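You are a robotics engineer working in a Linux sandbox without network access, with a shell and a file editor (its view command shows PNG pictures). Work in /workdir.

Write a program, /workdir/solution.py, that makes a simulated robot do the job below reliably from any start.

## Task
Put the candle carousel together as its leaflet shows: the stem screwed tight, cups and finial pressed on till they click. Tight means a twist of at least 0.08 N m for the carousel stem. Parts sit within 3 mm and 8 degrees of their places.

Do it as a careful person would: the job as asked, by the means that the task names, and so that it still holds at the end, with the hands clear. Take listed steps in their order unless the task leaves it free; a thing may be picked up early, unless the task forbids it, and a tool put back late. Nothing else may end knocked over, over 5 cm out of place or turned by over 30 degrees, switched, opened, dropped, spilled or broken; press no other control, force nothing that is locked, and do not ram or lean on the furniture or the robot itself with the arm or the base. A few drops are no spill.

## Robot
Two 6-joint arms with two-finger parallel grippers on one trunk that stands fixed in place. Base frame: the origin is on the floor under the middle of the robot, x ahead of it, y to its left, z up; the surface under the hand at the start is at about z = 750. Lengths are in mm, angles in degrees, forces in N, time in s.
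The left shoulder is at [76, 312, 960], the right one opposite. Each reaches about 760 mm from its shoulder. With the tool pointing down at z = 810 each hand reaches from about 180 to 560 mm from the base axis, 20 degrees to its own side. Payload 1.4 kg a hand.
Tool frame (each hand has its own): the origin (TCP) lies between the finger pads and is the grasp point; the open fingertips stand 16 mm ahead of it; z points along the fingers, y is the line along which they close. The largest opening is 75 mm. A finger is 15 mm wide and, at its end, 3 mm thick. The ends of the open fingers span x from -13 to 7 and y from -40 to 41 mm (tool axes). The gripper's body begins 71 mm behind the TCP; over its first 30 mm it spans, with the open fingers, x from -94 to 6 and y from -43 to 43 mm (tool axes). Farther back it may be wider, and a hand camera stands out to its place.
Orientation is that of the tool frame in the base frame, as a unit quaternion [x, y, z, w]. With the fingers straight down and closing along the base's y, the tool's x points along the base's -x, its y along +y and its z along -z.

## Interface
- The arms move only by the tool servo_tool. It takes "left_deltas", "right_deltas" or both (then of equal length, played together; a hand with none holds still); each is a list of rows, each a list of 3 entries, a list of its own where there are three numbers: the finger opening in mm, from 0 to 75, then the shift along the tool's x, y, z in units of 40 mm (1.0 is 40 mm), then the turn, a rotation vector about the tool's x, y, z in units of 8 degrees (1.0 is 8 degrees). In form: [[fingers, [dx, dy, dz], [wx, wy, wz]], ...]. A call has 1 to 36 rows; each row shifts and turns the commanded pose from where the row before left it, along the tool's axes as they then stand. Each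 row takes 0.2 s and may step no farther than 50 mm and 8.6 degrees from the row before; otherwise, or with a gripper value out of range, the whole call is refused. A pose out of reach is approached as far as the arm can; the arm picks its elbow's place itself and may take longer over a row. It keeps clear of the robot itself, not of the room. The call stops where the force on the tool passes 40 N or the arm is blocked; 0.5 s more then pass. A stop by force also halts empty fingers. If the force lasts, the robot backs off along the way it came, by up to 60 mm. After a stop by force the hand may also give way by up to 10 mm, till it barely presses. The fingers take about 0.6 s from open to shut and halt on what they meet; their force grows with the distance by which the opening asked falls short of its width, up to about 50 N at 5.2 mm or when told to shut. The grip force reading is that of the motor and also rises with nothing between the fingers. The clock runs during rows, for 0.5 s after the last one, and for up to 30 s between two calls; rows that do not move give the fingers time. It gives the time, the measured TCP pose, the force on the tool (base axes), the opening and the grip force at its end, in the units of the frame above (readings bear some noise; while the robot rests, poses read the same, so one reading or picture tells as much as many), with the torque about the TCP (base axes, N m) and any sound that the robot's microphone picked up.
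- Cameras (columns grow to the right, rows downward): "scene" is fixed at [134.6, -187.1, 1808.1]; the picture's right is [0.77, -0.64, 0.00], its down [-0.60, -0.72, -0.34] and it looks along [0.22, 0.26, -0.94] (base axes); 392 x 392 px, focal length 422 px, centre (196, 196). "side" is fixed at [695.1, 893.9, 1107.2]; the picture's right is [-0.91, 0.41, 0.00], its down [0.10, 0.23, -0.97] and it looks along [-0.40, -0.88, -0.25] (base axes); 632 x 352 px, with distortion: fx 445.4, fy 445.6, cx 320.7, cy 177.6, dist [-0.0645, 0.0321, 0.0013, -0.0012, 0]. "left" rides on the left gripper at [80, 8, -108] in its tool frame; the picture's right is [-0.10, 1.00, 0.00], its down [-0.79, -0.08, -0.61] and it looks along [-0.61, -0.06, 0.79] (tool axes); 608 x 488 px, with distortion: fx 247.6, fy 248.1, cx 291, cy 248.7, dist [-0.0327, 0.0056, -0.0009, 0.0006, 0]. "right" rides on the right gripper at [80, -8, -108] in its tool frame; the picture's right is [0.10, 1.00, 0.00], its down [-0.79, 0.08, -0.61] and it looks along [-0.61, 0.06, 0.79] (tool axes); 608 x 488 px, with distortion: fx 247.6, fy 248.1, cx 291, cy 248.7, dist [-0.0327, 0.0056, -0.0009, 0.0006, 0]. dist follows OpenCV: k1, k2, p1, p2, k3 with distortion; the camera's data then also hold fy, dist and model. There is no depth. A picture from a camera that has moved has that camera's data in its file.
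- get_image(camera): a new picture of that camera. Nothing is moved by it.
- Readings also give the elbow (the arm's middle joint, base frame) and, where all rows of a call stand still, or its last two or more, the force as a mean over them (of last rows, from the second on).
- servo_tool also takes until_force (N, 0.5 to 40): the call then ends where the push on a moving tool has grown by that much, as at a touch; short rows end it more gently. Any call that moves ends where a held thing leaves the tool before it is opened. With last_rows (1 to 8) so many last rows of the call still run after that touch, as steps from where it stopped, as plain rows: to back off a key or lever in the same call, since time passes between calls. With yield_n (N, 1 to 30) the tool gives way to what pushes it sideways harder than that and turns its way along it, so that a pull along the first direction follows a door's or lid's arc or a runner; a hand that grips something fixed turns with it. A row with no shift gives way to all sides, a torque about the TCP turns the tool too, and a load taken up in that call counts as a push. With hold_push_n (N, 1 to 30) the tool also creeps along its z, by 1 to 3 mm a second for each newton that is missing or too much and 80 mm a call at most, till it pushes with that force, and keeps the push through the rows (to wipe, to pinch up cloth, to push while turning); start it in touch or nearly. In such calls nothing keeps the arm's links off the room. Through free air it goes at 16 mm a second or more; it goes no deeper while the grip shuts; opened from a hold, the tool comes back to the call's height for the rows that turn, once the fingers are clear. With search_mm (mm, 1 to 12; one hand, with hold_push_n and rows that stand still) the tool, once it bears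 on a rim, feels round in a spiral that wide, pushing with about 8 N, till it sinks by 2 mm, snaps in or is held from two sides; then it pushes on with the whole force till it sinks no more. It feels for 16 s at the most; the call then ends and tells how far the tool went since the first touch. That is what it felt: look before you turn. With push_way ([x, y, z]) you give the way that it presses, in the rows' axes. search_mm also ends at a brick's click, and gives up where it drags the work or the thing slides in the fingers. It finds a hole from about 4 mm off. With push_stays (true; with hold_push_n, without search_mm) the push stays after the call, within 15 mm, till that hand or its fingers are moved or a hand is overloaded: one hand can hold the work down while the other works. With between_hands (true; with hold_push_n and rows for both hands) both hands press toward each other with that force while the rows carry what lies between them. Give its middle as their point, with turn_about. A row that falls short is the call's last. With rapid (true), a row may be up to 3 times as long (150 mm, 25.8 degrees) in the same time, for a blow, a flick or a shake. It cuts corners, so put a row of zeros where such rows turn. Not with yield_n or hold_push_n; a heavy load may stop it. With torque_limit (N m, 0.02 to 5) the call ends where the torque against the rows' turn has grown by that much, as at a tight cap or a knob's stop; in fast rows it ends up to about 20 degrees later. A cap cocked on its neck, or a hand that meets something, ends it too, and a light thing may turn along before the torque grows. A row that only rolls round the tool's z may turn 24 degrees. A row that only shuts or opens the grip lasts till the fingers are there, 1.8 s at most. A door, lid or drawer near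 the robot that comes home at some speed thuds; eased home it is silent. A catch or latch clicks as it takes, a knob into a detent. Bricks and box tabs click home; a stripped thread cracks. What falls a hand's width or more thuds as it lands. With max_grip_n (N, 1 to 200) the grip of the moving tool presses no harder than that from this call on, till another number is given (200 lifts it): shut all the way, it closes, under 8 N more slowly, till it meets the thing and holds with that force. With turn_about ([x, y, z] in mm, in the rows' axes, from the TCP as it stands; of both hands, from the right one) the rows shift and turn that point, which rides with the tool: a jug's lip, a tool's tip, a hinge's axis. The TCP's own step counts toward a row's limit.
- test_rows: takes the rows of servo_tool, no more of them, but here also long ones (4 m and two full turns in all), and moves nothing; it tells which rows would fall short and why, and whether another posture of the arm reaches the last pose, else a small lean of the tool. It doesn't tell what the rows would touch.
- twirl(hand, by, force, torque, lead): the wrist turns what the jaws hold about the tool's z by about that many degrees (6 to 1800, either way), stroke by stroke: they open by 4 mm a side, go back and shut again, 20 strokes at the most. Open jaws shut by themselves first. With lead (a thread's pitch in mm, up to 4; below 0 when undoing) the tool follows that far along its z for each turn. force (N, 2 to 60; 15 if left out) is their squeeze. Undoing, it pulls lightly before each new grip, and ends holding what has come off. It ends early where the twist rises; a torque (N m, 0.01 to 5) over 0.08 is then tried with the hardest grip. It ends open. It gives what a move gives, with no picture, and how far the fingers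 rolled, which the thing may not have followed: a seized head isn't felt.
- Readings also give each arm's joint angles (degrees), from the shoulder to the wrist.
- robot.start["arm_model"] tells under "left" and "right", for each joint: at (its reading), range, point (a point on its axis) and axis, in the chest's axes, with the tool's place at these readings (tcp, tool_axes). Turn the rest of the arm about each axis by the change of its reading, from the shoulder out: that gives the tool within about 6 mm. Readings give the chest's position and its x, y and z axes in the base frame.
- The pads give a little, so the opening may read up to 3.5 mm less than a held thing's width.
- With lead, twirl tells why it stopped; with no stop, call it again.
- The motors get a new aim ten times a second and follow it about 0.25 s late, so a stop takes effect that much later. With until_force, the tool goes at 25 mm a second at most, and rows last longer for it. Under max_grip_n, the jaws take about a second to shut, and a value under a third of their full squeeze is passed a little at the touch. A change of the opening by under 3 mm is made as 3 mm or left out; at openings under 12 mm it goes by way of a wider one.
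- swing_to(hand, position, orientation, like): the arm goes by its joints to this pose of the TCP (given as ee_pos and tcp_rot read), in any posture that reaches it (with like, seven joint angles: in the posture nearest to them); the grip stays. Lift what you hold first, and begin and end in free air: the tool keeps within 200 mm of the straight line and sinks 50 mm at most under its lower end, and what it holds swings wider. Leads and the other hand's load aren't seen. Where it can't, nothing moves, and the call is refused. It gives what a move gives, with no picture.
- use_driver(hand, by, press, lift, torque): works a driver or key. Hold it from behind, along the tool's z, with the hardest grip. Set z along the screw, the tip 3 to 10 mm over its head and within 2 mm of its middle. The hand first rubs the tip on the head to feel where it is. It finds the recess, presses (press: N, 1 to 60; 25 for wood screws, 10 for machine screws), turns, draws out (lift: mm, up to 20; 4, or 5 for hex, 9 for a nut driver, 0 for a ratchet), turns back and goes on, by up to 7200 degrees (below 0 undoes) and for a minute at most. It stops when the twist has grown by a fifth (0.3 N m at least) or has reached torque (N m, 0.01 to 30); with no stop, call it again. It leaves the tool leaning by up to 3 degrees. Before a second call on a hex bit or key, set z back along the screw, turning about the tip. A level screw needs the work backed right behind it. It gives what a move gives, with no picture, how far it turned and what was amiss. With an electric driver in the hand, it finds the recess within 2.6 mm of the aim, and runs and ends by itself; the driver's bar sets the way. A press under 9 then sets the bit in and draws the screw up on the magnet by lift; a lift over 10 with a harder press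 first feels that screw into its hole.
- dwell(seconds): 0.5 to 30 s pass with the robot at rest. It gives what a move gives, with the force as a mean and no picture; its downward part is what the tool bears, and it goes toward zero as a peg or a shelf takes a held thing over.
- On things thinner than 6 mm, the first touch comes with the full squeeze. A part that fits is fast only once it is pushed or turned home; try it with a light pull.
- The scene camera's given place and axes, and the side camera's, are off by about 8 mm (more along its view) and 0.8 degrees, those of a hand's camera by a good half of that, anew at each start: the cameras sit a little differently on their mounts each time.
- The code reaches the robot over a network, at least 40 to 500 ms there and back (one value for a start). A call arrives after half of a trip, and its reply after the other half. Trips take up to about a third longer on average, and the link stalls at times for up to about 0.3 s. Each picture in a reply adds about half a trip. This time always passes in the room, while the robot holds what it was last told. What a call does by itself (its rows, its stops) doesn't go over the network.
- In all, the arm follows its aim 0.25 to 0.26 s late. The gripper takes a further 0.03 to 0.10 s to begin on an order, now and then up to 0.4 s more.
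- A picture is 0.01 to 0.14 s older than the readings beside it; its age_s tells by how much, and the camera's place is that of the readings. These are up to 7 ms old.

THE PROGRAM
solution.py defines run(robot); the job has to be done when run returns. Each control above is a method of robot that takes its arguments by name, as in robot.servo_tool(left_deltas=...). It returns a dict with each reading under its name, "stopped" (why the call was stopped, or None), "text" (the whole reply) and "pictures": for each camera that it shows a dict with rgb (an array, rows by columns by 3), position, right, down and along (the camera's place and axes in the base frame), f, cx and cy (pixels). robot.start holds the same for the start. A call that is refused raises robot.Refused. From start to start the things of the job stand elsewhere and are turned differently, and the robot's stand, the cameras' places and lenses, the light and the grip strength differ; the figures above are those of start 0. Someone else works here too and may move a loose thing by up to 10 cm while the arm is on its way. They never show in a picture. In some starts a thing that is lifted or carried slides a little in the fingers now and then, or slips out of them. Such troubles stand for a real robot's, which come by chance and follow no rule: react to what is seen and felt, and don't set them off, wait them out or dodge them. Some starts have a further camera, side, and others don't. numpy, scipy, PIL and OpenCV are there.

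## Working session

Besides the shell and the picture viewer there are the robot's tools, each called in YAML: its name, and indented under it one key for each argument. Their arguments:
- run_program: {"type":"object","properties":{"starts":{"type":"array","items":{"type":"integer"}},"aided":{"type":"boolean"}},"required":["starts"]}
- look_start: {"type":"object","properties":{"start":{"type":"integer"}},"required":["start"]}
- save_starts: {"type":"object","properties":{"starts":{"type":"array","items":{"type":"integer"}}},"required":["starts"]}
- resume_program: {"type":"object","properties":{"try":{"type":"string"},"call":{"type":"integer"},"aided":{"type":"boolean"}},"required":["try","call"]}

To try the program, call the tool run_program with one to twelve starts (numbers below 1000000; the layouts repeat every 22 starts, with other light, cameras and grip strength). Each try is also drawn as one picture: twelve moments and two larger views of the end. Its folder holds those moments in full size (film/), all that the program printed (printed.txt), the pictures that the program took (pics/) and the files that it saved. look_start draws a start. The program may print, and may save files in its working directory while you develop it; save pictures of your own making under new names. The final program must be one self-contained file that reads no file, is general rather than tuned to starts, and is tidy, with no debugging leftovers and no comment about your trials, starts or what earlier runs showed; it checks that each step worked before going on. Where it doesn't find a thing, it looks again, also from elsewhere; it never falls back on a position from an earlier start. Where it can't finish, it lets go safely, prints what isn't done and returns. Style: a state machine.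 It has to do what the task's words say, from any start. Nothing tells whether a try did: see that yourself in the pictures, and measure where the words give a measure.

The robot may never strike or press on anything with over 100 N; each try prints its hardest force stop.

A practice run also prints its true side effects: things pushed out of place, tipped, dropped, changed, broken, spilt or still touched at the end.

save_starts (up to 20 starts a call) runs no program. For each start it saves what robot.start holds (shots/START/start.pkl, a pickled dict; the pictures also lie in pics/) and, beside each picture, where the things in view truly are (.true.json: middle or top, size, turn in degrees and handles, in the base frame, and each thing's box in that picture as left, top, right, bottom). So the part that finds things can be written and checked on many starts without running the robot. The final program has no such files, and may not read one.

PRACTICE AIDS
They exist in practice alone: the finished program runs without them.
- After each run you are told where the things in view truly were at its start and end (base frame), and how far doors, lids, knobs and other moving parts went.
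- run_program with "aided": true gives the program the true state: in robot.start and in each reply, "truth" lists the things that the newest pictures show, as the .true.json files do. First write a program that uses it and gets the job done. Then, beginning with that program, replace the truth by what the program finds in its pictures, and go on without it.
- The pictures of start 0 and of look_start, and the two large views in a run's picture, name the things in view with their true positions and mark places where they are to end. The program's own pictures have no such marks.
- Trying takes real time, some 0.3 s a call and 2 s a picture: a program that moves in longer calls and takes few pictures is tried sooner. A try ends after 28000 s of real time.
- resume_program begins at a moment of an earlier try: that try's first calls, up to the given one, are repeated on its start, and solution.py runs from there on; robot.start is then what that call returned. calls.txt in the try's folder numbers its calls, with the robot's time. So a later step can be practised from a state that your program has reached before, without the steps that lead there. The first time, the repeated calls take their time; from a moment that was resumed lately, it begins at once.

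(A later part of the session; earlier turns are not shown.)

```bash
cd /workdir && cat src/a_geom.py src/b_shapes.py
```

```text
"""Puts the candle carousel together as its leaflet shows.

Lengths are in mm, angles in degrees, poses are 4 x 4 matrices in the base frame.
"""
import collections
import contextlib
import functools
import heapq
import itertools

import cv2
import numpy as np
from scipy.spatial import ConvexHull
from scipy.spatial.distance import cdist
from scipy.spatial.transform import Rotation

# ---------------------------------------------------------------- geometry

X, Y, Z = np.eye(3)
ORIGIN = np.zeros(3)


def unit(v):
    v = np.asarray(v, float)
    return v / np.maximum(np.linalg.norm(v, axis=-1, keepdims=True), 1e-12)


def length(v):
    return float(np.linalg.norm(v))


def turn(rotvec):
    return cv2.Rodrigues(np.radians(np.asarray(rotvec, float)))[0]


def rotvec(matrix):
    return Rotation.from_matrix(matrix).as_rotvec(degrees=True)


def pose(position=(0, 0, 0), axes=None):
    out = np.eye(4)
    out[:3, 3] = position
    if axes is not None:
        out[:3, :3] = axes
    return out


def inverse(a):
    return pose(-a[:3, :3].T @ a[:3, 3], a[:3, :3].T)


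def apply(a, points):
    return np.asarray(points, float) @ a[:3, :3].T + a[:3, 3]


def shifted(a, by):
    return pose(a[:3, 3] + by, a[:3, :3])


def nudged(a, twist):
    """The pose shifted by twist[:3] and turned about its own origin by twist[3:]."""
    return pose(a[:3, 3] + twist[:3], turn(twist[3:]) @ a[:3, :3])


def twist_between(a, b):
    return np.r_[b[:3, 3] - a[:3, 3], rotvec(b[:3, :3] @ a[:3, :3].T)]


def angle_between(a, b):
    return float(np.degrees(np.arccos(np.clip(unit(a) @ unit(b), -1, 1))))


def swing(a, b):
    """The least rotation that takes direction a to direction b."""
    normal = np.cross(a, b)
    if length(normal) < 1e-9:
        normal = np.cross(a, X if abs(unit(a)[0]) < 0.9 else Y)
    return turn(unit(normal) * angle_between(a, b))


def heading(degrees):
    return turn(Z * degrees) @ X


def bearing(v):
    return float(np.degrees(np.arctan2(v[1], v[0])))


def box(xs, ys, zs):
    return np.array(list(itertools.product(xs, ys, zs)), float)


def ring(centre, radius, heights=(0,)):
    return np.array([centre + radius * heading(a) + h * Z for a in range(0, 360, 45) for h in heights])


def tool_axes(yaw, tilt):
    """Fingers down, camera behind them as seen along yaw, fingertips leaning forward by tilt."""
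    return turn(Z * yaw) @ turn(-Y * tilt) @ np.diag([-1.0, 1.0, -1.0])


# ---------------------------------------------------------------- the kit

class Shape:
    """A turned part: (radius, height) corners from the foot up, about its own z."""

    def __init__(self, name, colour, corners):
        self.name, self.colour = name, colour
        corners = np.array(corners, float)
        self.profile = np.vstack([[0, corners[0, 1]], corners, [0, corners[-1, 1]]])
        self.radius, self.height = self.profile.max(axis=0)
        self.size = np.linalg.norm(self.profile, axis=1).max()
        step = np.diff(self.profile, axis=0)
        self.normals = unit(np.c_[step[:, 1], -step[:, 0]])
        rising = step[:, 1] > 1e-6
        self.low, self.high = self.profile[:-1][rising], self.profile[1:][rising]

    def points(self):
        """Points spread over the surface."""
        rings = np.vstack([np.linspace(p, q, int(length(q - p) / 6) + 2)[1:]
                           for p, q in zip(self.profile[:-1], self.profile[1:])])
        return np.array([r * heading(a) + h * Z for r, h in rings
                         for a in np.linspace(0, 360, int(r * 1.1) + 3, endpoint=False)])

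    def depth(self, eye, rays):
        """How far each ray from eye (own frame) goes till it meets the part; inf if it misses."""
        rise = np.where(np.abs(rays[:, 2:]) < 1e-9, 1e-9, rays[:, 2:])
        ends = (self.low[:, 1] - eye[2]) / rise, (self.high[:, 1] - eye[2]) / rise
        near, far = np.maximum(np.minimum(*ends), 0), np.maximum(*ends)
        slope = (self.high[:, 0] - self.low[:, 0]) / (self.high[:, 1] - self.low[:, 1])
        r0, r1 = self.low[:, 0] + slope * (eye[2] - self.low[:, 1]), slope * rise
        a = (rays[:, :2] ** 2).sum(axis=1, keepdims=True) - r1 ** 2
        b = rays[:, :2] @ eye[:2, None] - r0 * r1
        c = eye[:2] @ eye[:2] - r0 ** 2
        root = b * b - a * c
        entry = (-b - np.sqrt(np.maximum(root, 0))) / np.where(np.abs(a) < 1e-9, 1e-9, a)
        out = np.where((root > 0) & (entry > near) & (entry < far), entry, np.inf)
        return np.where((a * near * near + 2 * b * near + c < 0) & (far > near), near, out).min(axis=1)

    def outline(self, eye, spacing):
        """Points of the silhouette as seen from eye (own frame), and their outward normals."""
        away = max(length(eye[:2]), 1e-6)
        limbs, points, normals = [], [], []
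        for p, q, n in zip(self.profile[:-1], self.profile[1:], self.normals):
            side = n[0] * p[0] - n[1] * (eye[2] - p[1])
            cosine = side / (n[0] * away) if n[0] > 1e-6 else np.sign(side)
            limbs.append(np.arccos(np.clip(cosine, -1, 1)))
            count = int(length(q - p) / spacing + 0.5)
            if abs(cosine) < 1 and count:
                along = p + (q - p) * (np.arange(count)[:, None] + 0.5) / count
                points.append(np.c_[along, np.full(count, limbs[-1])])
                normals.append(np.tile(n, (count, 1)))
        for i, p in enumerate(self.profile[1:-1]):
            first, last = sorted(limbs[i:i + 2])
            count = int((last - first) * p[0] / spacing + 0.5)
            n, m = self.normals[i:i + 2]
            if count and n[0] * m[1] - n[1] * m[0] > 0:
                angles = first + (last - first) * (np.arange(count) + 0.5) / count
                points.append(np.c_[np.tile(p, (count, 1)), angles])
                across = unit(np.c_[np.full(count, p[1] - eye[2]), away * np.cos(angles) - p[0]])
                normals.append(across * np.sign(across @ (n + m))[:, None])
        if not points:
            return np.zeros((0, 3)), np.zeros((0, 3))
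        points, normals = np.vstack(points), np.vstack(normals)
        angles = np.arctan2(eye[1], eye[0]) + np.r_[points[:, 2], -points[:, 2]]
        radial = np.c_[np.cos(angles), np.sin(angles)]
        points, normals = (np.c_[radial * v[:, :1], v[:, 1]]
                           for v in (np.tile(points, (2, 1)), np.tile(normals, (2, 1))))
        free = np.isinf(self.depth(eye, unit(points + 0.7 * normals - eye)))
        return points[free], normals[free]


class Blades:
    """The vane wheel's eight flat blades; corners are (radius, half width) along one of them."""

    colour = 'brass'

    def __init__(self, corners, height, pitch):
        self.half = np.array(corners, float)
        self.radius = self.size = self.half[:, 0].max()
        self.frames = [pose(Z * height, turn(Z * 45 * i) @ turn(X * pitch)) for i in range(8)]
        self.rim = np.vstack([self.half * [1, -1], self.half[-2::-1]]) @ np.eye(2, 3)
        edge = np.vstack([np.linspace(p, q, int(length(q - p) / 7) + 2) for p, q in zip(self.rim[:-1], self.rim[1:])])
        self.points = np.vstack([apply(frame, edge) for frame in self.frames])

    def depth(self, eye, rays):
        nearest = np.full(len(rays), np.inf)
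        for frame in self.frames:
            start, way = apply(inverse(frame), eye), rays @ frame[:3, :3]
            t = -start[2] / np.where(np.abs(way[:, 2]) < 1e-9, 1e-9, way[:, 2])
            x, y = (start[:2] + t[:, None] * way[:, :2]).T
            hit = (t > 0) & (np.abs(y) < np.interp(x, *self.half.T, left=0, right=0))
            nearest = np.where(hit, np.minimum(nearest, t), nearest)
        return nearest

    def outline(self, eye, spacing):
        points, normals = [], []
        facing = lambda frame: abs(unit(eye - apply(frame, 30 * X)) @ frame[:3, 2])
        for frame in [frame for frame in self.frames if facing(frame) > 0.2] or self.frames:
            rim = apply(frame, self.rim)
            for p, q in zip(rim[:-1], rim[1:]):
                count = int(length(q - p) / spacing / 1.5) + 1
                points.append(p + (q - p) * (np.arange(count)[:, None] + 0.5) / count)
                normals.append(unit(np.cross(q - p, eye - points[-1])) * np.sign((eye - p) @ frame[:3, 2]))
        points, normals = np.vstack(points), np.vstack(normals)
        free = np.isinf(self.depth(eye, unit(points + 0.7 * normals - eye)))
        return points[free], normals[free]


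class Bore:
    """The dark mouth of a hole in the top of a part."""

    colour, points = 'bore', np.zeros((0, 3))

    def __init__(self, radius, height):
        self.radius, self.height, self.size = radius, height, 0

    def depth(self, eye, rays):
        return np.full(len(rays), np.inf)

    def outline(self, eye, spacing):
        count = int(6 * self.radius / spacing) * int(angle_between(eye - self.height * Z, Z) < 68)
        radial = np.array([heading(360 * i / count) for i in range(count)]).reshape(-1, 3)
        points = radial * self.radius + self.height * Z
        return points, unit(np.cross(np.cross(Z, radial), eye - points))


class Block:
    """A box whose own origin is the middle of its top."""

    def __init__(self, half, height, colour='wood'):
        self.low, self.high, self.colour = -np.r_[half, height], np.r_[half, 0], colour
        self.radius = self.size = length(self.low)

    def distance(self, points):
        return (np.maximum(self.low - points, points - self.high) - [2, 2, 0]).max(axis=-1)

    def depth(self, eye, rays):
        rays = np.where(np.abs(rays) < 1e-9, 1e-9, rays)
        ends = (self.low - eye) / rays, (self.high - eye) / rays
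        near, far = np.minimum(*ends).max(axis=1), np.maximum(*ends).min(axis=1)
        return np.where((near < far) & (far > 0), near + 3, np.inf)

    def outline(self, eye, spacing):
        points, normals = [], []
        for p, q in itertools.permutations(box(*zip(self.low, self.high)), 2):
            if np.count_nonzero(q - p) == 1:
                points.append(np.linspace(p, q, int(length(q - p) / spacing / 2) + 3)[1:-1])
                normals.append(unit(np.cross(q - p, eye - points[-1])))
        points, normals = np.vstack(points), np.vstack(normals)
        free = np.isinf(self.depth(eye, unit(points + 0.7 * normals - eye)))
        return points[free], normals[free]


TABLE_Z, BOARD_Z, PLINTH_Z = 750.0, 766.0, 770.0
PLINTH = Shape('plinth', 'walnut', [(92, -20), (92, -3), (89, 0)])
SCREW = Shape('screw', 'pin', [(3.05, 0), (3.05, 8.9), (2.45, 9.5)])
STUD = Shape('stud', 'pin', [(2.9, 0), (2.9, 5.7), (2.3, 6.3)])
DOWEL = Shape('dowel', 'pin', [(2.85, 0), (2.85, 12), (2.25, 12.6)])
STEM = Shape('stem', 'brass', [(10.9, 0), (10.9, 12), (3.9, 20), (3.9, 96), (11.6, 96), (11.6, 111)])
NEEDLE = Shape('needle', 'steel', [(2, 111), (2, 140), (1, 141)])
CUP = Shape('cup', 'brass', [(9.5, 0), (9.5, 10), (16, 11), (16, 12), (10, 12), (10, 28)])
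SOCKET = Bore(6.7, 28)
TREE = Shape('tree', 'green', [(12.8, 0), (12.8, 24), (8.8, 32.5), (10.7, 32.5), (5.5, 44), (7.7, 44), (0.3, 58)])
CANDLE = Shape('candle', 'red', [(6.3, 0), (6.3, 57.3), (1.7, 64)])
WHEEL = Shape('vane wheel', 'brass', [(7.9, 0), (7.9, 20)])
BLADES = Blades([(7.9, 2.3), (49.9, 11), (53.9, 0)], 5, 20.7)
FINIAL = Shape('finial', 'red', [(7.8, 0), (7.8, 15.3), (0.9, 30)])
BOARDS = ('candle board', 'trimmings board')
BOARD = Block((75, 110), BOARD_Z - TABLE_Z)
RACK, RACK_PLACE = Block((60, 40), 18), pose([0, 55, 18])
SHEET_FOOT = Block((20, 210), 20)
SHEET, SHEET_PLACE = Block((150, 250), 60), pose(axes=turn(-Y * 62)) @ pose(150 * X)
STUD_PLACES = [68 * heading(a) for a in (45, 135, 225, 315)]
DOWEL_PLACES = [70 * Y, -70 * Y]


# ---------------------------------------------------------------- the hand

class Fingers:
    """The two fingers' outline as the hand's camera sees it, in the tool frame."""

    colour, radius = 'dark', 10
    EDGE = np.array([(6.3, 19.2, -42), (6.5, 13.2, -28), (6.5, 7.4, -14.5), (6.3, 2.8, 13), (4.9, 2, 15.7),
                     (4.5, 0.4, 15), (-5.3, 0.3, 14.2), (-12, 0.1, 6.4), (-34, 1, -21), (-48.5, 2.2, -35.5)])

    def __init__(self, width):
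        self.edges = [(self.EDGE + Y * width / 2) * [1, side, 1] for side in (1, -1)]

    def outline(self, eye, spacing):
        points, normals = [], []
        for side, edge in zip((1, -1), self.edges):
            for p, q in zip(edge[:-1], edge[1:]):
                count = max(int(length(q - p) / spacing), 2)
                points.append(p + (q - p) * (np.arange(count)[:, None] + 0.5) / count)
                normals.append(side * unit(np.cross(q - p, eye - points[-1])))
        return np.vstack(points), np.vstack(normals)


class Hand:
    """The gripper at one opening as convex pieces in the tool frame, with the part that it carries."""

    FINGER = [[(6.4, 16, 0, 2.5), (-6, 15, 0, 2.5), (-12, 6.5, 0, 4), (6.5, -15, 0, 7.5), (-29, -15, 0.5, 7.5)],
              [(6.5, -15, 0, 7.5), (-29, -15, 0.5, 7.5), (6.5, -56, 0, 26), (-56, -43, 2, 21), (-70, -56, 3, 26)]]

    def __init__(self, side, width, load=None):
        self.side, self.width = side, width
        pieces = [np.array([(x, sign * (width / 2 + y), z) for x, z, *ys in piece for y in ys])
                  for piece in self.FINGER for sign in (1, -1)]
        half, offset = max(45, width / 2 + 26), 8 if side == 'left' else -8
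        pieces += [box((-96, 8), (-half, half), (-54, -101)), box((-78, -11), (-33, 33), (-101, -200)),
                   apply(pose([80, offset, -108], turn(-Y * 38)), box((-14, 14), (-17, 17), (-26, 2))),
                   box((-15, 85), (-16, 16), (-114, -144))]
        self.faces, points = [], [] if load is None else [load]
        for corners in pieces:
            hull = ConvexHull(corners)
            self.faces.append(np.unique(hull.equations.round(3), axis=0))
            for p, q in {tuple(sorted(pair)) for face in hull.simplices for pair in itertools.combinations(face, 2)}:
                points.append(np.linspace(corners[p], corners[q], int(length(corners[q] - corners[p]) / 12) + 2))
        self.points = np.unique(np.vstack(points).round(1), axis=0)
        if load is not None:
            ways = unit(np.delete(box((-1, 0, 1), (-1, 0, 1), (-1, 0, 1)), 13, axis=0))
            self.faces.append(np.c_[ways, -(load @ ways.T).max(axis=0)])
        self.planes = np.vstack(self.faces)
        self.firsts = np.cumsum([0] + [len(faces) for faces in self.faces[:-1]])

    def distance(self, points):
        """At least so far each point is from the hand; below zero inside it."""
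        return np.maximum.reduceat(self.planes[:, :3] @ points.T + self.planes[:, 3:], self.firsts).min(axis=0)

    def hides(self, eye, points, margin):
        """Which points the gripper hides from eye."""
        hidden = np.zeros(len(points), bool)
        for f in self.faces[:8]:
            gap, rate = f[:, :3] @ eye + f[:, 3] - margin, (points - eye) @ f[:, :3].T
            if gap.max() > 0:
                t = -gap / np.where(np.abs(rate) < 1e-9, 1e-9, rate)
                hidden |= np.where(rate < 0, t, 0).max(axis=1) < np.where(rate >= 0, t, 1).min(axis=1).clip(max=1)
        return hidden


@functools.lru_cache(maxsize=None)
def hand_at(side, width):
    return Hand(side, width)
```

```bash
cd /workdir && cat src/f_scene.py src/fz_find.py
```

```text
# ---------------------------------------------------------------- the scene

class Hold:
    """One way to have a part between the fingers: its pose `held` in the tool frame, gripped at `point`.

    A crude hold only serves to get a lying part out of a tight spot.
    """

    def __init__(self, held, point, opening, cost=0.0, crude=False):
        self.held, self.point, self.opening, self.cost, self.crude = held, point, opening, cost, crude

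    def tools(self, at, spins=np.arange(0, 360, 10)):
        """The poses of the tool, all round the part's axis, that have this hold on it."""
        about = np.tile(np.eye(4), (len(spins), 1, 1))
        about[:, :3, :3] = Rotation.from_rotvec(np.outer(spins, Z), degrees=True).as_matrix()
        return at @ about @ inverse(self.held)


class Kind:
    """A kind of loose part. It is gripped on `band`, a span of heights, and can lie at `rests`."""

    def __init__(self, shapes, band, weight, squeeze, rests):
        self.shape, self.band, self.weight, self.squeeze, self.rests = shapes[0], band, weight, squeeze, rests
        self.name, self.members = self.shape.name, [(shape, pose()) for shape in shapes]
        self.points = np.vstack([shape.points for shape in shapes])
        self.width = 2 * float(np.interp(np.mean(band), self.shape.profile[1:-1, 1], self.shape.profile[1:-1, 0]))
        self.reach = max(shape.radius for shape in shapes)
        self.girth = 0.65 * self.reach
        self.middle, self.opening = Z * self.shape.height / 2, round(self.width) + 12

    def holds(self):
        """The holds that give the pads enough of the band and keep the fingers off the rest."""
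        closed, holds = Hand('left', self.width), []
        wider = self.points[np.linalg.norm(self.points[:, :2], axis=1) > self.width / 2 + 1]
        line = np.outer(np.linspace(*self.band, 30), Z)
        heights = np.mean(self.band) + np.array([0, 0.25]) * min(np.ptp(self.band), 16)
        for lean, height, ahead in itertools.product(range(-150, 151, 10), heights, (2, 7, 10, 13)):
            axes, point = tool_axes(0, lean).T, np.array([-1.0, 0, ahead])
            hold = Hold(pose(point - axes[:, 2] * height, axes), point, self.opening)
            pad = apply(hold.held, line) + Y * (self.width / 2 + 1.2)
            touch = np.ptp(self.band) * np.mean([closed.distance(pad + short * Z) < 0 for short in (0, 2, 4)])
            spare = closed.distance(apply(hold.held, wider)).min() if len(wider) else 9
            if touch > 4 and spare > 0.8 and apply(hold.held, self.points)[:, 2].min() > -48:
                hold.cost = 60 / touch + 12 * np.exp(-spare / 1.5) + 0.15 * ahead
                holds.append(hold)
        return holds

    def pinches(self):
        """The crude holds: aslant or endwise on the lying part."""
        pinches = []
        for skew, tilt, ahead in itertools.product(range(0, 360, 15), range(-20, 41, 10), (10, 13)):
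            axes, point = tool_axes(skew, tilt).T @ turn(Y * 90), np.array([-1.0, 0, ahead])
            held = pose(point - axes @ self.points.mean(axis=0), axes)
            x, y, _ = apply(held, self.points).T
            between = y[(x > -16) & (x < 8)]
            if np.ptp(between) < 66:
                held = shifted(held, -Y * (between.min() + between.max()) / 2)
                cost = 2.5 * (ahead - 9) + 6 * np.sin(np.radians(2 * skew)) ** 2
                pinches.append(Hold(held, point, min(round(np.ptp(between)) + 12, 75), cost, True))
        return pinches

    def rest(self, tilt):
        return min(self.rests, key=lambda rest: abs(rest - tilt))

    def resting(self, middle, ground, tilt, direction):
        """Its pose with its middle over a point, tipped by tilt toward a bearing, on the ground."""
        axes = turn(Z * direction) @ turn(Y * tilt)
        foot = np.asarray(middle, float)[:2] - (axes @ self.middle)[:2]
        lowest = (self.shape.profile @ [-np.sin(np.radians(tilt)), np.cos(np.radians(tilt))]).min()
        return pose(np.r_[foot, ground - lowest], axes)

    def fit(self, views, at, others, shift=4.0, search=False):
        """Fits a part that rests near a pose."""
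        lying, axes = at[2, 2] < 0.9, turn(Z * bearing(at[:3, 2]))
        turns = [0.01, 6 if len(self.rests) > 2 else 1, 12] if lying else [0.3, 0.3, 8 if self.reach > 30 else 0.01]
        return Fit(views, self.members, at, [shift, shift, 2, *turns], axes, others, search=search)


STEMS = Kind([STEM, NEEDLE], (96, 111), 1.3, 200, (0, 90))
CUPS = Kind([CUP, SOCKET], (12.5, 28), 0.5, 200, (0, 59, 111))
TREES = Kind([TREE], (2, 24), 0.1, 30, (0, 90))
CANDLES = Kind([CANDLE], (32, 54), 0.1, 20, (0, 90))
WHEELS = Kind([WHEEL, BLADES], (8.5, 20), 0.4, 30, (0,))
FINIALS = Kind([FINIAL], (1, 15.3), 0.1, 200, (0, 90))


class Thing:
    """One part; the pose of a fitted part is relative to the plinth."""

    def __init__(self, kind, at, step=None):
        self.kind, self.pose, self.step, self.merit = kind, at, step, 0.0

    @property
    def middle(self):
        return apply(self.pose, self.kind.middle)

    @property
    def axis(self):
        return apply(self.pose, np.outer(np.linspace(0.6, 1.4, 5), self.kind.middle))

    @property
    def tilt(self):
        return angle_between(self.pose[:3, 2], Z)

    @property
    def shapes(self):
        return [(shape, self.pose) for shape, _ in self.kind.members]


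class Scene:
    """What stands on the table: fixtures, loose parts, and the plinth with the parts fitted to it."""

    LIMB, ARM_GAP, GRAZE = 42, 22, 1.5
    TRUNK = [(Block((140, 450), 200), pose([45, 0, 880])), (Block((70, 70), 1200), pose([-50, 0, 2000])),
             (Block((60, 60), 200), pose([60, 300, 1010])), (Block((60, 60), 200), pose([60, -300, 1010]))]

    def __init__(self, calibration):
        self.calibration, self.loose, self.fitted, self.sheet, self.floor = calibration, [], [], None, TABLE_Z

    @property
    def plinth(self):
        return self.calibration.marks.get('plinth')

    @property
    def fixtures(self):
        """The boards, the rack of the candles and the leaflet, each with its pose."""
        if self.sheet is None:
            return []
        candles, trimmings = (self.calibration.marks[mark] for mark in BOARDS)
        return [(BOARD, candles), (BOARD, trimmings), (RACK, candles @ RACK_PLACE), (SHEET, self.sheet)]

    @property
    def assembly(self):
        """The shapes on the plinth, each with its pose on it."""
        taken = [thing.pose[:2, 3] for thing in self.fitted]
        bare = [(pin, at) for pin, at in BARE_PLINTH if all(length(at[:2, 3] - place) > 9 for place in taken)]
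        return bare + [placed for thing in self.fitted for placed in thing.shapes]

    @property
    def features(self):
        """The shapes on the plinth that tell its pose; the wheel's blades turn freely."""
        return [(shape, at) for shape, at in self.assembly if shape is not BLADES]

    def shapes(self, without=None):
        """All shapes with their poses in the base frame."""
        return ([(shape, self.plinth @ at) for shape, at in self.assembly if self.plinth is not None]
                + [placed for thing in self.loose if thing is not without for placed in thing.shapes])

    def screens(self, without=None):
        """All that may hide something."""
        return self.shapes(without) + self.fixtures + [(PLINTH, shifted(self.plinth, -Z))]

    def beside_plinth(self, points):
        return np.linalg.norm(points[..., :2] - self.plinth[:2, 3], axis=-1) - PLINTH.radius - 2

    def above_ground(self, points):
        gaps = [block.distance(apply(inverse(at), points)) for block, at in self.fixtures + self.TRUNK]
        if self.plinth is not None:
            gaps.append(np.maximum(self.beside_plinth(points), points[:, 2] - PLINTH_Z))
        return np.min(gaps + [points[:, 2] - self.floor], axis=0)

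    def ground(self, places, margin=0):
        """The height of the table, or of what lies on it within a margin, at each place."""
        heights = np.where(self.beside_plinth(places) < margin, PLINTH_Z, TABLE_Z)
        for block, at in self.fixtures[:3]:
            aside = (np.abs(apply(inverse(at), places)) - block.high)[..., :2].max(axis=-1)
            heights = np.maximum(heights, at[2, 3] * (aside < margin))
        return heights

    def has_room(self, thing):
        """Whether the thing keeps out of the other parts."""
        others = self.loose + [Thing(other.kind, self.plinth @ other.pose) for other in self.fitted]
        return all(cdist(thing.axis, other.axis).min() > (thing.kind.girth + other.kind.girth) for other in others)

    def obstacles(self, without=None, arms=()):
        """Points to keep away from, each with a radius; arms are (arm, joints) pairs."""
        balls = [np.c_[apply(at, shape.points), np.full(len(shape.points), 0.5)] for shape, at in self.shapes(without)]
        for arm, joints in arms:
            hand, limb = apply(arm.errors.tool(joints), arm.body.points[::2]), arm.chain.limb(joints)
            balls += [np.c_[hand, np.full(len(hand), self.ARM_GAP)],
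                      np.c_[limb, np.full(len(limb), self.LIMB + self.ARM_GAP)]]
        return np.vstack(balls + [np.zeros((1, 4))])

    def clearance(self, hand, tool, obstacles, limb=None):
        """How far the hand, and the limb behind it, are from the ground and from the obstacles."""
        local = apply(inverse(tool), obstacles[:, :3])
        near = (np.abs(local - [10, 0, -50]) < [150, 110, 190] + obstacles[:, 3:]).all(axis=1)
        gap = min(self.above_ground(apply(tool, hand.points) + self.GRAZE * Z).min(), 40)
        if near.any():
            gap = min(gap, (hand.distance(local[near]) - obstacles[near, 3]).min())
        high = obstacles[obstacles[:, 2] > 850]
        if limb is not None and len(high):
            gap = min(gap, (cdist(limb, high[:, :3]) - high[:, 3]).min() - self.LIMB)
        return gap


# ---------------------------------------------------------------- finding things

def grid(middle, half):
    """Places 4 mm apart on the floor plan, in rows and columns."""
    xs, ys = (np.arange(-reach, reach + 1, 4) + at for at, reach in zip(middle, half))
    return np.dstack([*np.meshgrid(xs, ys, indexing='ij'), np.zeros((len(xs), len(ys)))])


TABLE = grid((540, 0), (340, 500))


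def votes(views, colour, places, shapes=()):
    """How much the views, above all the near ones, show a material at those places that no shape hides."""
    points, total, weights = places.reshape(-1, 3), 0, 0.03
    for view in views:
        weight = np.minimum(250 / np.linalg.norm(points - view.camera[:3, 3], axis=1), 1.3) ** 4
        weight = (weight * (view.shows(points) & view.reaches(points, shapes))).reshape(places.shape[:2])
        total += weight * sample(view.material(colour), view.project(points).reshape(*weight.shape, 2))
        weights += weight
    return total / weights


def find_patch(shares, block, yaws):
    """The score and the pose on the floor plan at which a block's footprint fits a map of the table best."""
    patch, best = grid((0, 0), [4 * int(block.size / 4 + 5)] * 2), (-np.inf, None)
    for yaw in yaws:
        gap = block.distance(patch @ turn(Z * yaw) - 5 * Z)
        inside, around = gap < 0, (gap > 0) & (gap < 20)
        scores = cv2.filter2D(shares, -1, inside / inside.sum() - around / around.sum(), borderType=cv2.BORDER_REPLICATE)
        if scores.max() > best[0]:
            best = scores.max(), pose(TABLE.reshape(-1, 3)[scores.argmax()], turn(Z * yaw))
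    return best


def find_boards(views):
    """The poses of the board with the candles and of the other one; None if one is not seen."""
    wood, boards = votes(views, 'wood', TABLE + BOARD_Z * Z), []
    for _ in BOARDS:
        score, at = find_patch(wood, BOARD, range(0, 180, 6))
        if score < 0.45:
            return None
        at = Fit(views, [(BOARD, pose())], shifted(at, BOARD_Z * Z), [5, 5, 0.3, 0.05, 0.05, 3], search=False).pose
        wood[BOARD.distance(apply(inverse(at), TABLE + BOARD_Z * Z)) < 8] = 0
        boards.append(at)
    candles = lambda at: votes(views, 'red', apply(at @ RACK_PLACE, grid((0, 0), RACK.high) + 20 * Z)).mean()
    return max(((first @ pose(axes=turn(Z * yaw)), second) for first, second in (boards, boards[::-1]) for yaw in (0, 180)),
               key=lambda pair: candles(pair[0]))


def find_sheet(views):
    """The pose of the leaflet, known by the line along its foot."""
    at = find_patch(votes(views, 'paper', TABLE + TABLE_Z * Z), SHEET_FOOT, range(-45, 46, 3))[1]
    return at @ pose([-SHEET_FOOT.high[0], 0, TABLE_Z]) @ SHEET_PLACE


def find_carousel(view, scene):
    """A fit of the plinth with what is on it, wherever it stands; None if the view doesn't show it."""
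    if not scene.fitted:
        fit = find_plinth(view)
        if fit and scene.plinth is not None and fit.pose[:3, 0] @ scene.plinth[:3, 0] < 0:
            fit.pose = fit.pose @ pose(axes=turn(Z * 180))
        return fit
    places = grid(scene.plinth[:2, 3], (140, 140)) + PLINTH_Z * Z
    shares = np.min([cv2.GaussianBlur(votes([view], 'brass', places + h * Z), (0, 0), 1.5) for h in (8, 60, 103)], axis=0)
    middle = places.reshape(-1, 3)[shares.argmax()]
    fit = max((Fit([view], scene.features, pose(middle, turn(Z * yaw)), [4, 4, 3, 0.5, 0.5, 4]) for yaw in range(0, 360, 12)),
              key=lambda fit: fit.merit)
    return fit if fit.match > 0.5 else None


class Finder:
    """Looks for loose parts in some views; the parts that the scene already has are left aside."""

    def __init__(self, scene, views, places=TABLE):
        self.scene, self.views, self.places = scene, views, places

    def floor(self, kind, tilt, places, margin=0):
        """What a part would rest on; upright candles stand deep in their rack."""
        ground = self.scene.ground(places, margin)
        return np.where((ground > PLINTH_Z + 5) & (kind is CANDLES and not tilt), BOARD_Z, ground)

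    def leads(self, kind, tilt, count):
        """The places with most of the kind's material where a part at this rest would have it."""
        height = kind.resting(ORIGIN, 0, tilt, 0)[2] @ np.r_[kind.middle if tilt else Z * np.mean(kind.band), 1]
        places = self.places + (self.floor(kind, tilt, self.places) + height)[..., None] * Z
        shares = cv2.GaussianBlur(votes(self.views, kind.shape.colour, places, self.scene.screens()), (0, 0), kind.reach / 9)
        peaks = np.flatnonzero((shares >= cv2.dilate(shares, np.ones((7, 7)))) & (shares > 0.06))
        return places.reshape(-1, 3)[sorted(peaks, key=lambda i: -shares.flat[i])[:count]]

    def identify(self, kind, tilt, place):
        """The best fit of a part at one of its rests near a place."""
        near = [(shape, at) for shape, at in self.scene.screens() if length(at[:3, 3] - place) < shape.size + 90]
        around = ring(place, 8, (0, 6))
        rating = lambda view: (view.shows(around) & view.reaches(around, near)).mean() ** 2 / length(view.camera[:3, 3] - place)
        best = max(map(rating, self.views))
        views = [view for view in sorted(self.views, key=rating)[-4:] if rating(view) >= 0.6 * best]
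        turns, guesses = range(0, 360, 24) if tilt else range(0, 45, 9) if kind is WHEELS else [0], []
        for ground, turned in itertools.product({float(self.floor(kind, tilt, place, m)) for m in (-9, 9)}, turns):
            at = kind.resting(place, ground, tilt, turned)
            scores, shifts = zip(*(match_colour([view], kind.members, at, near, np.diag([4.0, 4, 0])) for view in views))
            guesses.append((np.mean(scores) - 0.02 * length(np.std(shifts, axis=0)), shifted(at, np.mean(shifts, axis=0))))
        things = [Thing(kind, kind.fit(views, at, near).pose) for _, at in sorted(guesses, key=lambda guess: -guess[0])[:2]]
        for thing in things:
            thing.merit = np.mean([kind.fit([view], thing.pose, near, 2.5, True).merit for view in views])
        return max(things, key=lambda thing: thing.merit)

    def find(self, kind, count, least=0.45):
        """Adds up to so many parts of a kind to the scene, the clearest first, and returns them."""
        things = [self.identify(kind, tilt, place) for tilt in kind.rests for place in self.leads(kind, tilt, count + 2)]
        found = []
        for thing in sorted(things, key=lambda thing: -thing.merit):
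            if len(found) < count and thing.merit > least and self.scene.has_room(thing):
                found.append(thing)
                self.scene.loose.append(thing)
        return found
```

```bash
cd /workdir && cat src/c_vision.py src/e_calib.py
```

```text
# ---------------------------------------------------------------- seeing

def ramp(value, low, high):
    return np.clip((value - low) / (high - low), 0, 1)


def sample(image, uv):
    uv = uv.astype(np.float32).reshape(len(uv), -1, 2)
    return cv2.remap(image, uv, None, cv2.INTER_LINEAR, borderMode=cv2.BORDER_REPLICATE)


class Sight:
    """What a camera at some pose has in its picture; hands are (Hand, tool pose) pairs, its own first."""

    def __init__(self, picture, camera, hands=()):
        self.picture, self.camera = picture, camera
        self.hands = [(hand, inverse(tool) @ camera) for hand, tool in hands]
        self.focal = np.array([picture['f'], picture.get('fy', picture['f'])])
        self.centre = np.array([picture['cx'], picture['cy']])
        self.lens = np.array(picture.get('dist', np.zeros(5)), float)
        self.size = np.array(picture['rgb'].shape[1::-1])

    @property
    def tool(self):
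        return self.camera @ inverse(self.hands[0][1])

    def project(self, points):
        local = apply(inverse(self.camera), np.atleast_2d(points))
        x, y = np.clip(local[:, :2] / np.maximum(local[:, 2:], 1.0), -2.5, 2.5).T
        k1, k2, p1, p2, k3 = self.lens
        r2 = x * x + y * y
        scale = 1 + r2 * (k1 + r2 * (k2 + r2 * k3))
        bent = np.c_[x * scale + 2 * p1 * x * y + p2 * (r2 + 2 * x * x),
                     y * scale + p1 * (r2 + 2 * y * y) + 2 * p2 * x * y]
        return bent * self.focal + self.centre

    def rays(self, uv):
        bent = (np.atleast_2d(uv) - self.centre) / self.focal
        flat = cv2.undistortPoints(bent.reshape(-1, 1, 2), np.eye(3), self.lens).reshape(-1, 2)
        return unit(np.c_[flat, np.ones(len(flat))]) @ self.camera[:3, :3].T

    def on_level(self, uv, z):
        rays, eye = self.rays(uv), self.camera[:3, 3]
        return eye + rays * ((z - eye[2]) / np.minimum(rays[:, 2:], -1e-3))

    def shows(self, points, margin=1.0):
        """Which points are in the picture and not behind a hand."""
        uv = self.project(points)
        shown = ((uv > 4) & (uv < self.size - 5)).all(axis=1)
        for hand, mount in self.hands:
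            shown &= ~hand.hides(mount[:3, 3], apply(mount @ inverse(self.camera), points), margin)
        return shown

    def reaches(self, points, shapes):
        """Which points none of the shapes hides."""
        eye, free = self.camera[:3, 3], np.ones(len(points), bool)
        rays, ranges = unit(points - eye), np.linalg.norm(points - eye, axis=1)
        for shape, at in shapes:
            near = (rays @ (at[:3, 3] - eye)) ** 2 > length(at[:3, 3] - eye) ** 2 - shape.size ** 2
            if near.any():
                free[near] &= shape.depth(apply(inverse(at), eye), rays[near] @ at[:3, :3]) > ranges[near] - 3
        return free


class View(Sight):
    """One picture, and how much each of its pixels looks like each material."""

    def __init__(self, picture, camera, hands=()):
        super().__init__(picture, camera, hands)
        self.rgb = cv2.GaussianBlur(picture['rgb'].astype(np.float32), (0, 0), 0.6)
        log = np.log(self.rgb + 10)
        self.redness = log[..., 0] - log[..., 1]
        self.yellowness = log[..., 1] - log[..., 2] - 0.85 * self.redness
        self.maps = {}

    def material(self, colour):
        if colour not in self.maps:
            self.maps[colour] = self.classify(colour).astype(np.float32)
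        return self.maps[colour]

    def classify(self, colour):
        if colour == 'red':
            return ramp(-self.yellowness, 0.05, 0.45)
        if colour == 'green':
            return ramp(-self.redness, -0.1, 0.2)
        if colour == 'dark':
            return -np.log(self.rgb[..., 0] + 10) - self.redness
        if colour == 'bore':
            return -0.7 * np.log(self.rgb[..., 1] + 10)
        if colour == 'shine':
            return ramp(self.rgb[..., 1], 170, 235)
        if colour == 'wood':
            return ramp(self.yellowness, 0.05, 0.16)
        if colour == 'paper':
            return ramp(-self.redness, -0.22, -0.08) * ramp(self.rgb[..., 1], 50, 90)
        warm = ramp(self.redness, -0.1, 0.02)
        if colour == 'brass':
            return ramp(self.yellowness, 0.2, 0.6) * warm
        levels = np.clip(self.yellowness * 200 + 100, 0, 255).astype(np.uint8)
        around = (cv2.medianBlur(levels, 41) - 100.0) / 200
        return ramp(self.yellowness - around, 0.0, 0.22) * warm

    def edges(self, uv, across, colour, reach):
        """For each outline point, how far outward the part's edge lies and how clear it is."""
        steps = np.arange(-reach - 2.5, reach + 2.6, 0.5)
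        line = uv[:, None] + steps[None, :, None] * across[:, None]
        rgb = sample(self.rgb, line)
        own = sample(self.material(colour), line)
        window = lambda v, k: v[:, 5 + k:len(steps) - 5 + k]
        inner = lambda v: (window(v, -2) + window(v, -3) + window(v, -4)) / 3
        outer = lambda v: (window(v, 2) + window(v, 3) + window(v, 4)) / 3
        slopes = [np.linalg.norm(window(rgb, k + 1) - window(rgb, k - 1), axis=2) for k in (-1, 0, 1)]
        fall = np.full_like(slopes[1], 0.25) if colour == 'steel' else inner(own) - outer(own)
        if colour in ('brass', 'pin'):
            shine = sample(self.material('shine'), line)
            fall += 0.6 * np.maximum(inner(shine) - outer(shine), 0) * (1 - outer(own))
        if colour in ('red', 'green', 'brass'):
            fall += 0.4 * ramp(outer(rgb[..., 1]) - inner(rgb[..., 1]), 60, 140) * ramp(inner(rgb[..., 1]), 90, 50)
        clear = np.clip(fall, 0, 0.6) / 0.6 * ramp(slopes[1], 3, 20)
        clear *= (slopes[1] >= slopes[0]) & (slopes[1] > slopes[2])
        offsets = steps[5:-5]
        best = np.arange(len(uv)), np.argmax(clear * np.exp(-(offsets / reach) ** 2), axis=1)
        before, peak, after = (s[best] for s in slopes)
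        fine = 0.25 * (after - before) / np.maximum(2 * peak - before - after, 1e-6)
        return offsets[best[1]] + np.clip(fine, -0.25, 0.25), clear[best]

    def outline(self, shape, at, others=()):
        """The shape's outline points that nothing hides: place, normal, pixel, pixel normal, scale."""
        eye = self.camera[:3, 3]
        own_eye = apply(inverse(at), eye)
        spacing = length(own_eye) / self.focal[0] * np.clip(shape.radius / 4, 1.2, 2.5)
        points, normals = shape.outline(own_eye, spacing)
        if not len(points):
            return None
        points, normals = apply(at, points), normals @ at[:3, :3].T
        uv = self.project(points)
        keep = self.shows(points)
        for other, other_at in others:
            if keep.any() and other_at is not at:
                back = inverse(other_at)
                rays = unit(points + 0.7 * normals - eye) @ back[:3, :3].T
                ahead = np.inf if other.colour == shape.colour else np.linalg.norm(points - eye, axis=1) - 1.5
                keep &= other.depth(apply(back, eye), rays) >= ahead
        points, normals, uv = points[keep], normals[keep], uv[keep]
        if not len(uv):
            return None
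        tangent = unit(self.project(points + 0.1 * unit(np.cross(normals, points - eye))) - uv)
        across = np.c_[tangent[:, 1], -tangent[:, 0]]
        scale = ((self.project(points + 0.1 * normals) - uv) * across).sum(axis=1) / 0.1
        return points, normals, uv, across * np.sign(scale)[:, None], np.abs(scale)


def outlines(views, members, at, others):
    """What each view shows of the outline of each member of a group of shapes at some pose."""
    placed = [(shape, at @ local) for shape, local in members]
    for view, (index, (shape, shape_at)) in itertools.product(views, enumerate(placed)):
        found = view.outline(shape, shape_at, placed + list(others))
        if found is not None:
            yield view, index, shape.colour, found


def match_colour(views, members, at, others, spreads):
    """The score and the shift, within three spreads, that has most of each material just inside its outline."""
    counts = np.clip(np.linalg.norm(spreads, axis=0) * 1.5, 0, 14).astype(int)
    steps = box(*(np.arange(-n, n + 1) * 3 / max(n, 1) for n in counts))
    steps = steps[np.linalg.norm(steps, axis=1) < 3.1]
    shifts, scores, total = steps @ spreads.T, np.zeros(len(steps)), 20
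    for view, _, colour, (points, _, uv, across, _) in outlines(views, members, at, others):
        if colour != 'steel':
            moved = uv + np.tensordot(shifts, np.stack([view.project(points + axis) - uv for axis in (X, Y, Z)]), 1)
            scores += (sample(view.material(colour), moved - 1.7 * across)
                       - sample(view.material(colour), moved + 1.7 * across)).sum(axis=1)
            total += len(uv)
    best = np.argmax(scores / total - 0.008 * (steps ** 2).sum(axis=1))
    return scores[best] / total, shifts[best]


class Fit:
    """The pose of a rigid group of shapes that best matches their outlines in some views.

    spread is how far the start pose may be off: three shifts and three turns along `axes`.
    """

    def __init__(self, views, members, start, spread, axes=None, others=(), reaches=(6, 4, 3, 2, 1.5), search=True):
        axes, spread = np.eye(3) if axes is None else axes, np.asarray(spread, float)
        frame = np.kron(np.eye(2), axes)
        prior = frame @ np.diag(spread ** -2) @ frame.T
        self.pose = shifted(start, match_colour(views, members, start, others, axes * spread[:3])[1]) if search else start
        for reach in reaches:
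            rows, offsets, clear = self.measure(views, members, others, reach)
            drift, step = twist_between(start, self.pose), np.zeros(6)
            for _ in range(4):
                weights = clear / (1 + ((offsets - rows @ step) / (0.3 * reach)) ** 2) / (0.5 * reach) ** 2
                self.seen = rows.T @ (rows * weights[:, None])
                step = np.linalg.solve(self.seen + prior, rows.T @ (weights * offsets) - prior @ drift)
            self.pose = nudged(self.pose, step)
        self.hits = (clear > 0.25) & (np.abs(offsets - rows @ step) < 1.0)
        self.match = float(self.hits.mean()) if len(clear) else 0.0
        self.colour = match_colour(views, members, self.pose, others, np.zeros((3, 3)))[0]
        self.merit = (self.match + self.colour) / 2

    def measure(self, views, members, others, reach):
        rows, offsets, clear, owners = [np.zeros((0, 6))], [[]], [[]], []
        for view, index, colour, (points, normals, uv, across, scale) in outlines(views, members, self.pose, others):
            arm = np.radians(np.cross(points - self.pose[:3, 3], normals))
            rows.append(np.c_[normals, arm] * scale[:, None])
            offset, clearness = view.edges(uv, across, colour, reach)
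            offsets.append(offset)
            clear.append(clearness)
            owners += [index] * len(uv)
        self.owner = np.array(owners, int)
        return np.vstack(rows), np.concatenate(offsets), np.concatenate(clear)


BARE_PLINTH = ([(SCREW, pose())] + [(STUD, pose(p)) for p in STUD_PLACES]
               + [(DOWEL, pose(p)) for p in DOWEL_PLACES])


def find_plinth(view):
    """The bare plinth, known by the pattern of its seven pins, or None."""
    blobs = cv2.GaussianBlur(view.material('pin'), (0, 0), 1.5) - cv2.GaussianBlur(view.material('pin'), (0, 0), 5)
    v, u = np.nonzero((blobs >= cv2.dilate(blobs, np.ones((9, 9)))) & (blobs > 0.1))
    if len(u) < 6:
        return None
    spots, eye = view.on_level(np.c_[u, v].astype(float), PLINTH_Z + 4), view.camera[:3, 3]
    spots = spots[view.shows(spots) & (np.linalg.norm(spots, axis=1) < 1150)]
    pins, guesses = np.array([local[:2, 3] for _, local in BARE_PLINTH]), []
    for middle in spots:
        around = (spots - middle)[:, :2]
        ranges = np.linalg.norm(around, axis=1)
        for pair in itertools.permutations(around[(ranges > 48) & (ranges < 92)], 2):
            warp = np.transpose(pair) @ np.linalg.inv(pins[1:3].T)
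            likeness = warp[:, 0] + [warp[1, 1], -warp[0, 1]]
            if length(warp[:, 0] - likeness / 2) < 0.15:
                score = np.exp(-(cdist(pins @ warp.T, around).min(axis=1) / 7) ** 2).sum()
                at = pose(eye + (middle - eye) * 2 / length(likeness) - 4 * Z, turn(Z * bearing(likeness)))
                guesses += [(score - 0.2 * max((ranges < 75).sum() - 7, 0), at)] * int(score > 4.3)
    fits = [Fit([view], BARE_PLINTH, at, [15, 15, 15, 4, 4, 4], reaches=(6, 4, 3, 2, 2), search=False)
            for _, at in sorted(guesses, key=lambda guess: -guess[0])[:3]]
    best = max(fits, key=lambda fit: fit.hits.sum(), default=None)
    return best if best and best.match > 0.45 and len(set(best.owner[best.hits])) >= 6 else None
# ---------------------------------------------------------------- calibration

class Calibration:
    """A Kalman filter over both arms' errors and the poses of three landmarks: the plinth and the boards."""

    NOISE = np.array([0.3, 0.3, 0.3, 0.15, 0.15, 0.1])
    SLOTS = {'left': slice(0, 18), 'right': slice(18, 36), 'plinth': slice(36, 42),
             'candle board': slice(42, 48), 'trimmings board': slice(48, 54)}

    def __init__(self, arms):
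        self.arms, self.marks = arms, {}
        self.cover = np.diag(np.r_[Errors.SPREAD, Errors.SPREAD, np.tile([0, 0, 0.4, 0.05, 0.05, 0], 3)] ** 2)

    def loosen(self, mark, shift, yaw):
        entries = self.SLOTS[mark].start + np.array([0, 1, 5])
        self.cover[entries, entries] += np.array([shift, shift, yaw], float) ** 2

    def place(self, mark, at, height):
        """Starts afresh with a landmark near a pose."""
        self.marks[mark] = pose(np.r_[at[:2, 3], height], turn(Z * bearing(at[:3, 0])))
        self.loosen(mark, 50, 20)

    def see_fingers(self, arm, views):
        """Learns the camera's mount from the open fingers in some of its pictures."""
        mount = nudged(arm.errors.mount, arm.errors.values[12:])
        fit = Fit([View(view.picture, mount) for view in views], [(Fingers(75), pose())], pose(),
                  [8, 8, 8, 0.6, 0.6, 0.6], reaches=(16, 12, 8, 5, 3, 2, 2), search=False)
        if fit.match > 0.6:
            seen = inverse(mount) @ fit.pose
            self.update(arm, 'plinth', fit.seen / len(views), 1.5 * self.NOISE,
                        lambda values, _: twist_between(pose(), nudged(arm.errors.mount, values[12:]) @ seen))

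    def see(self, view, mark, fit):
        """Learns from the fit of a landmark in a view."""
        arm, seen = view.arm, inverse(view.camera) @ fit.pose
        self.cover[self.SLOTS[arm.side], self.SLOTS[arm.side]][:6, :6] += 0.03 ** 2 * np.eye(6)
        self.update(arm, mark, fit.seen, self.NOISE * (1 if mark == 'plinth' else 2.5),
                    lambda values, at: twist_between(at, arm.errors.camera(view.links, values) @ seen))
        view.camera = arm.errors.camera(view.links)

    def update(self, arm, mark, information, noise, mismatch):
        own, other, steps = self.SLOTS[arm.side], self.SLOTS[mark], np.eye(len(self.cover))
        noise = np.linalg.inv(information / 4 + 1e-4 * np.eye(6)) + np.diag(noise ** 2)
        miss = lambda d: mismatch(arm.errors.values + d[own], nudged(self.marks.get(mark, pose()), d[other]))
        change, rates = np.zeros(len(steps)), np.zeros((6, len(steps)))
        for _ in range(3):
            now = miss(change)
            for i in np.r_[own, other]:
                rates[:, i] = (miss(change + 0.01 * steps[i]) - now) / 0.01
            gain = self.cover @ rates.T @ np.linalg.inv(rates @ self.cover @ rates.T + noise)
            change = gain @ (rates @ change - now)
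        keep = steps - gain @ rates
        self.cover = keep @ self.cover @ keep.T + gain @ noise @ gain.T
        for each in self.arms:
            each.errors.values = each.errors.values + change[self.SLOTS[each.side]]
        self.marks = {name: nudged(at, change[self.SLOTS[name]]) for name, at in self.marks.items()}
```

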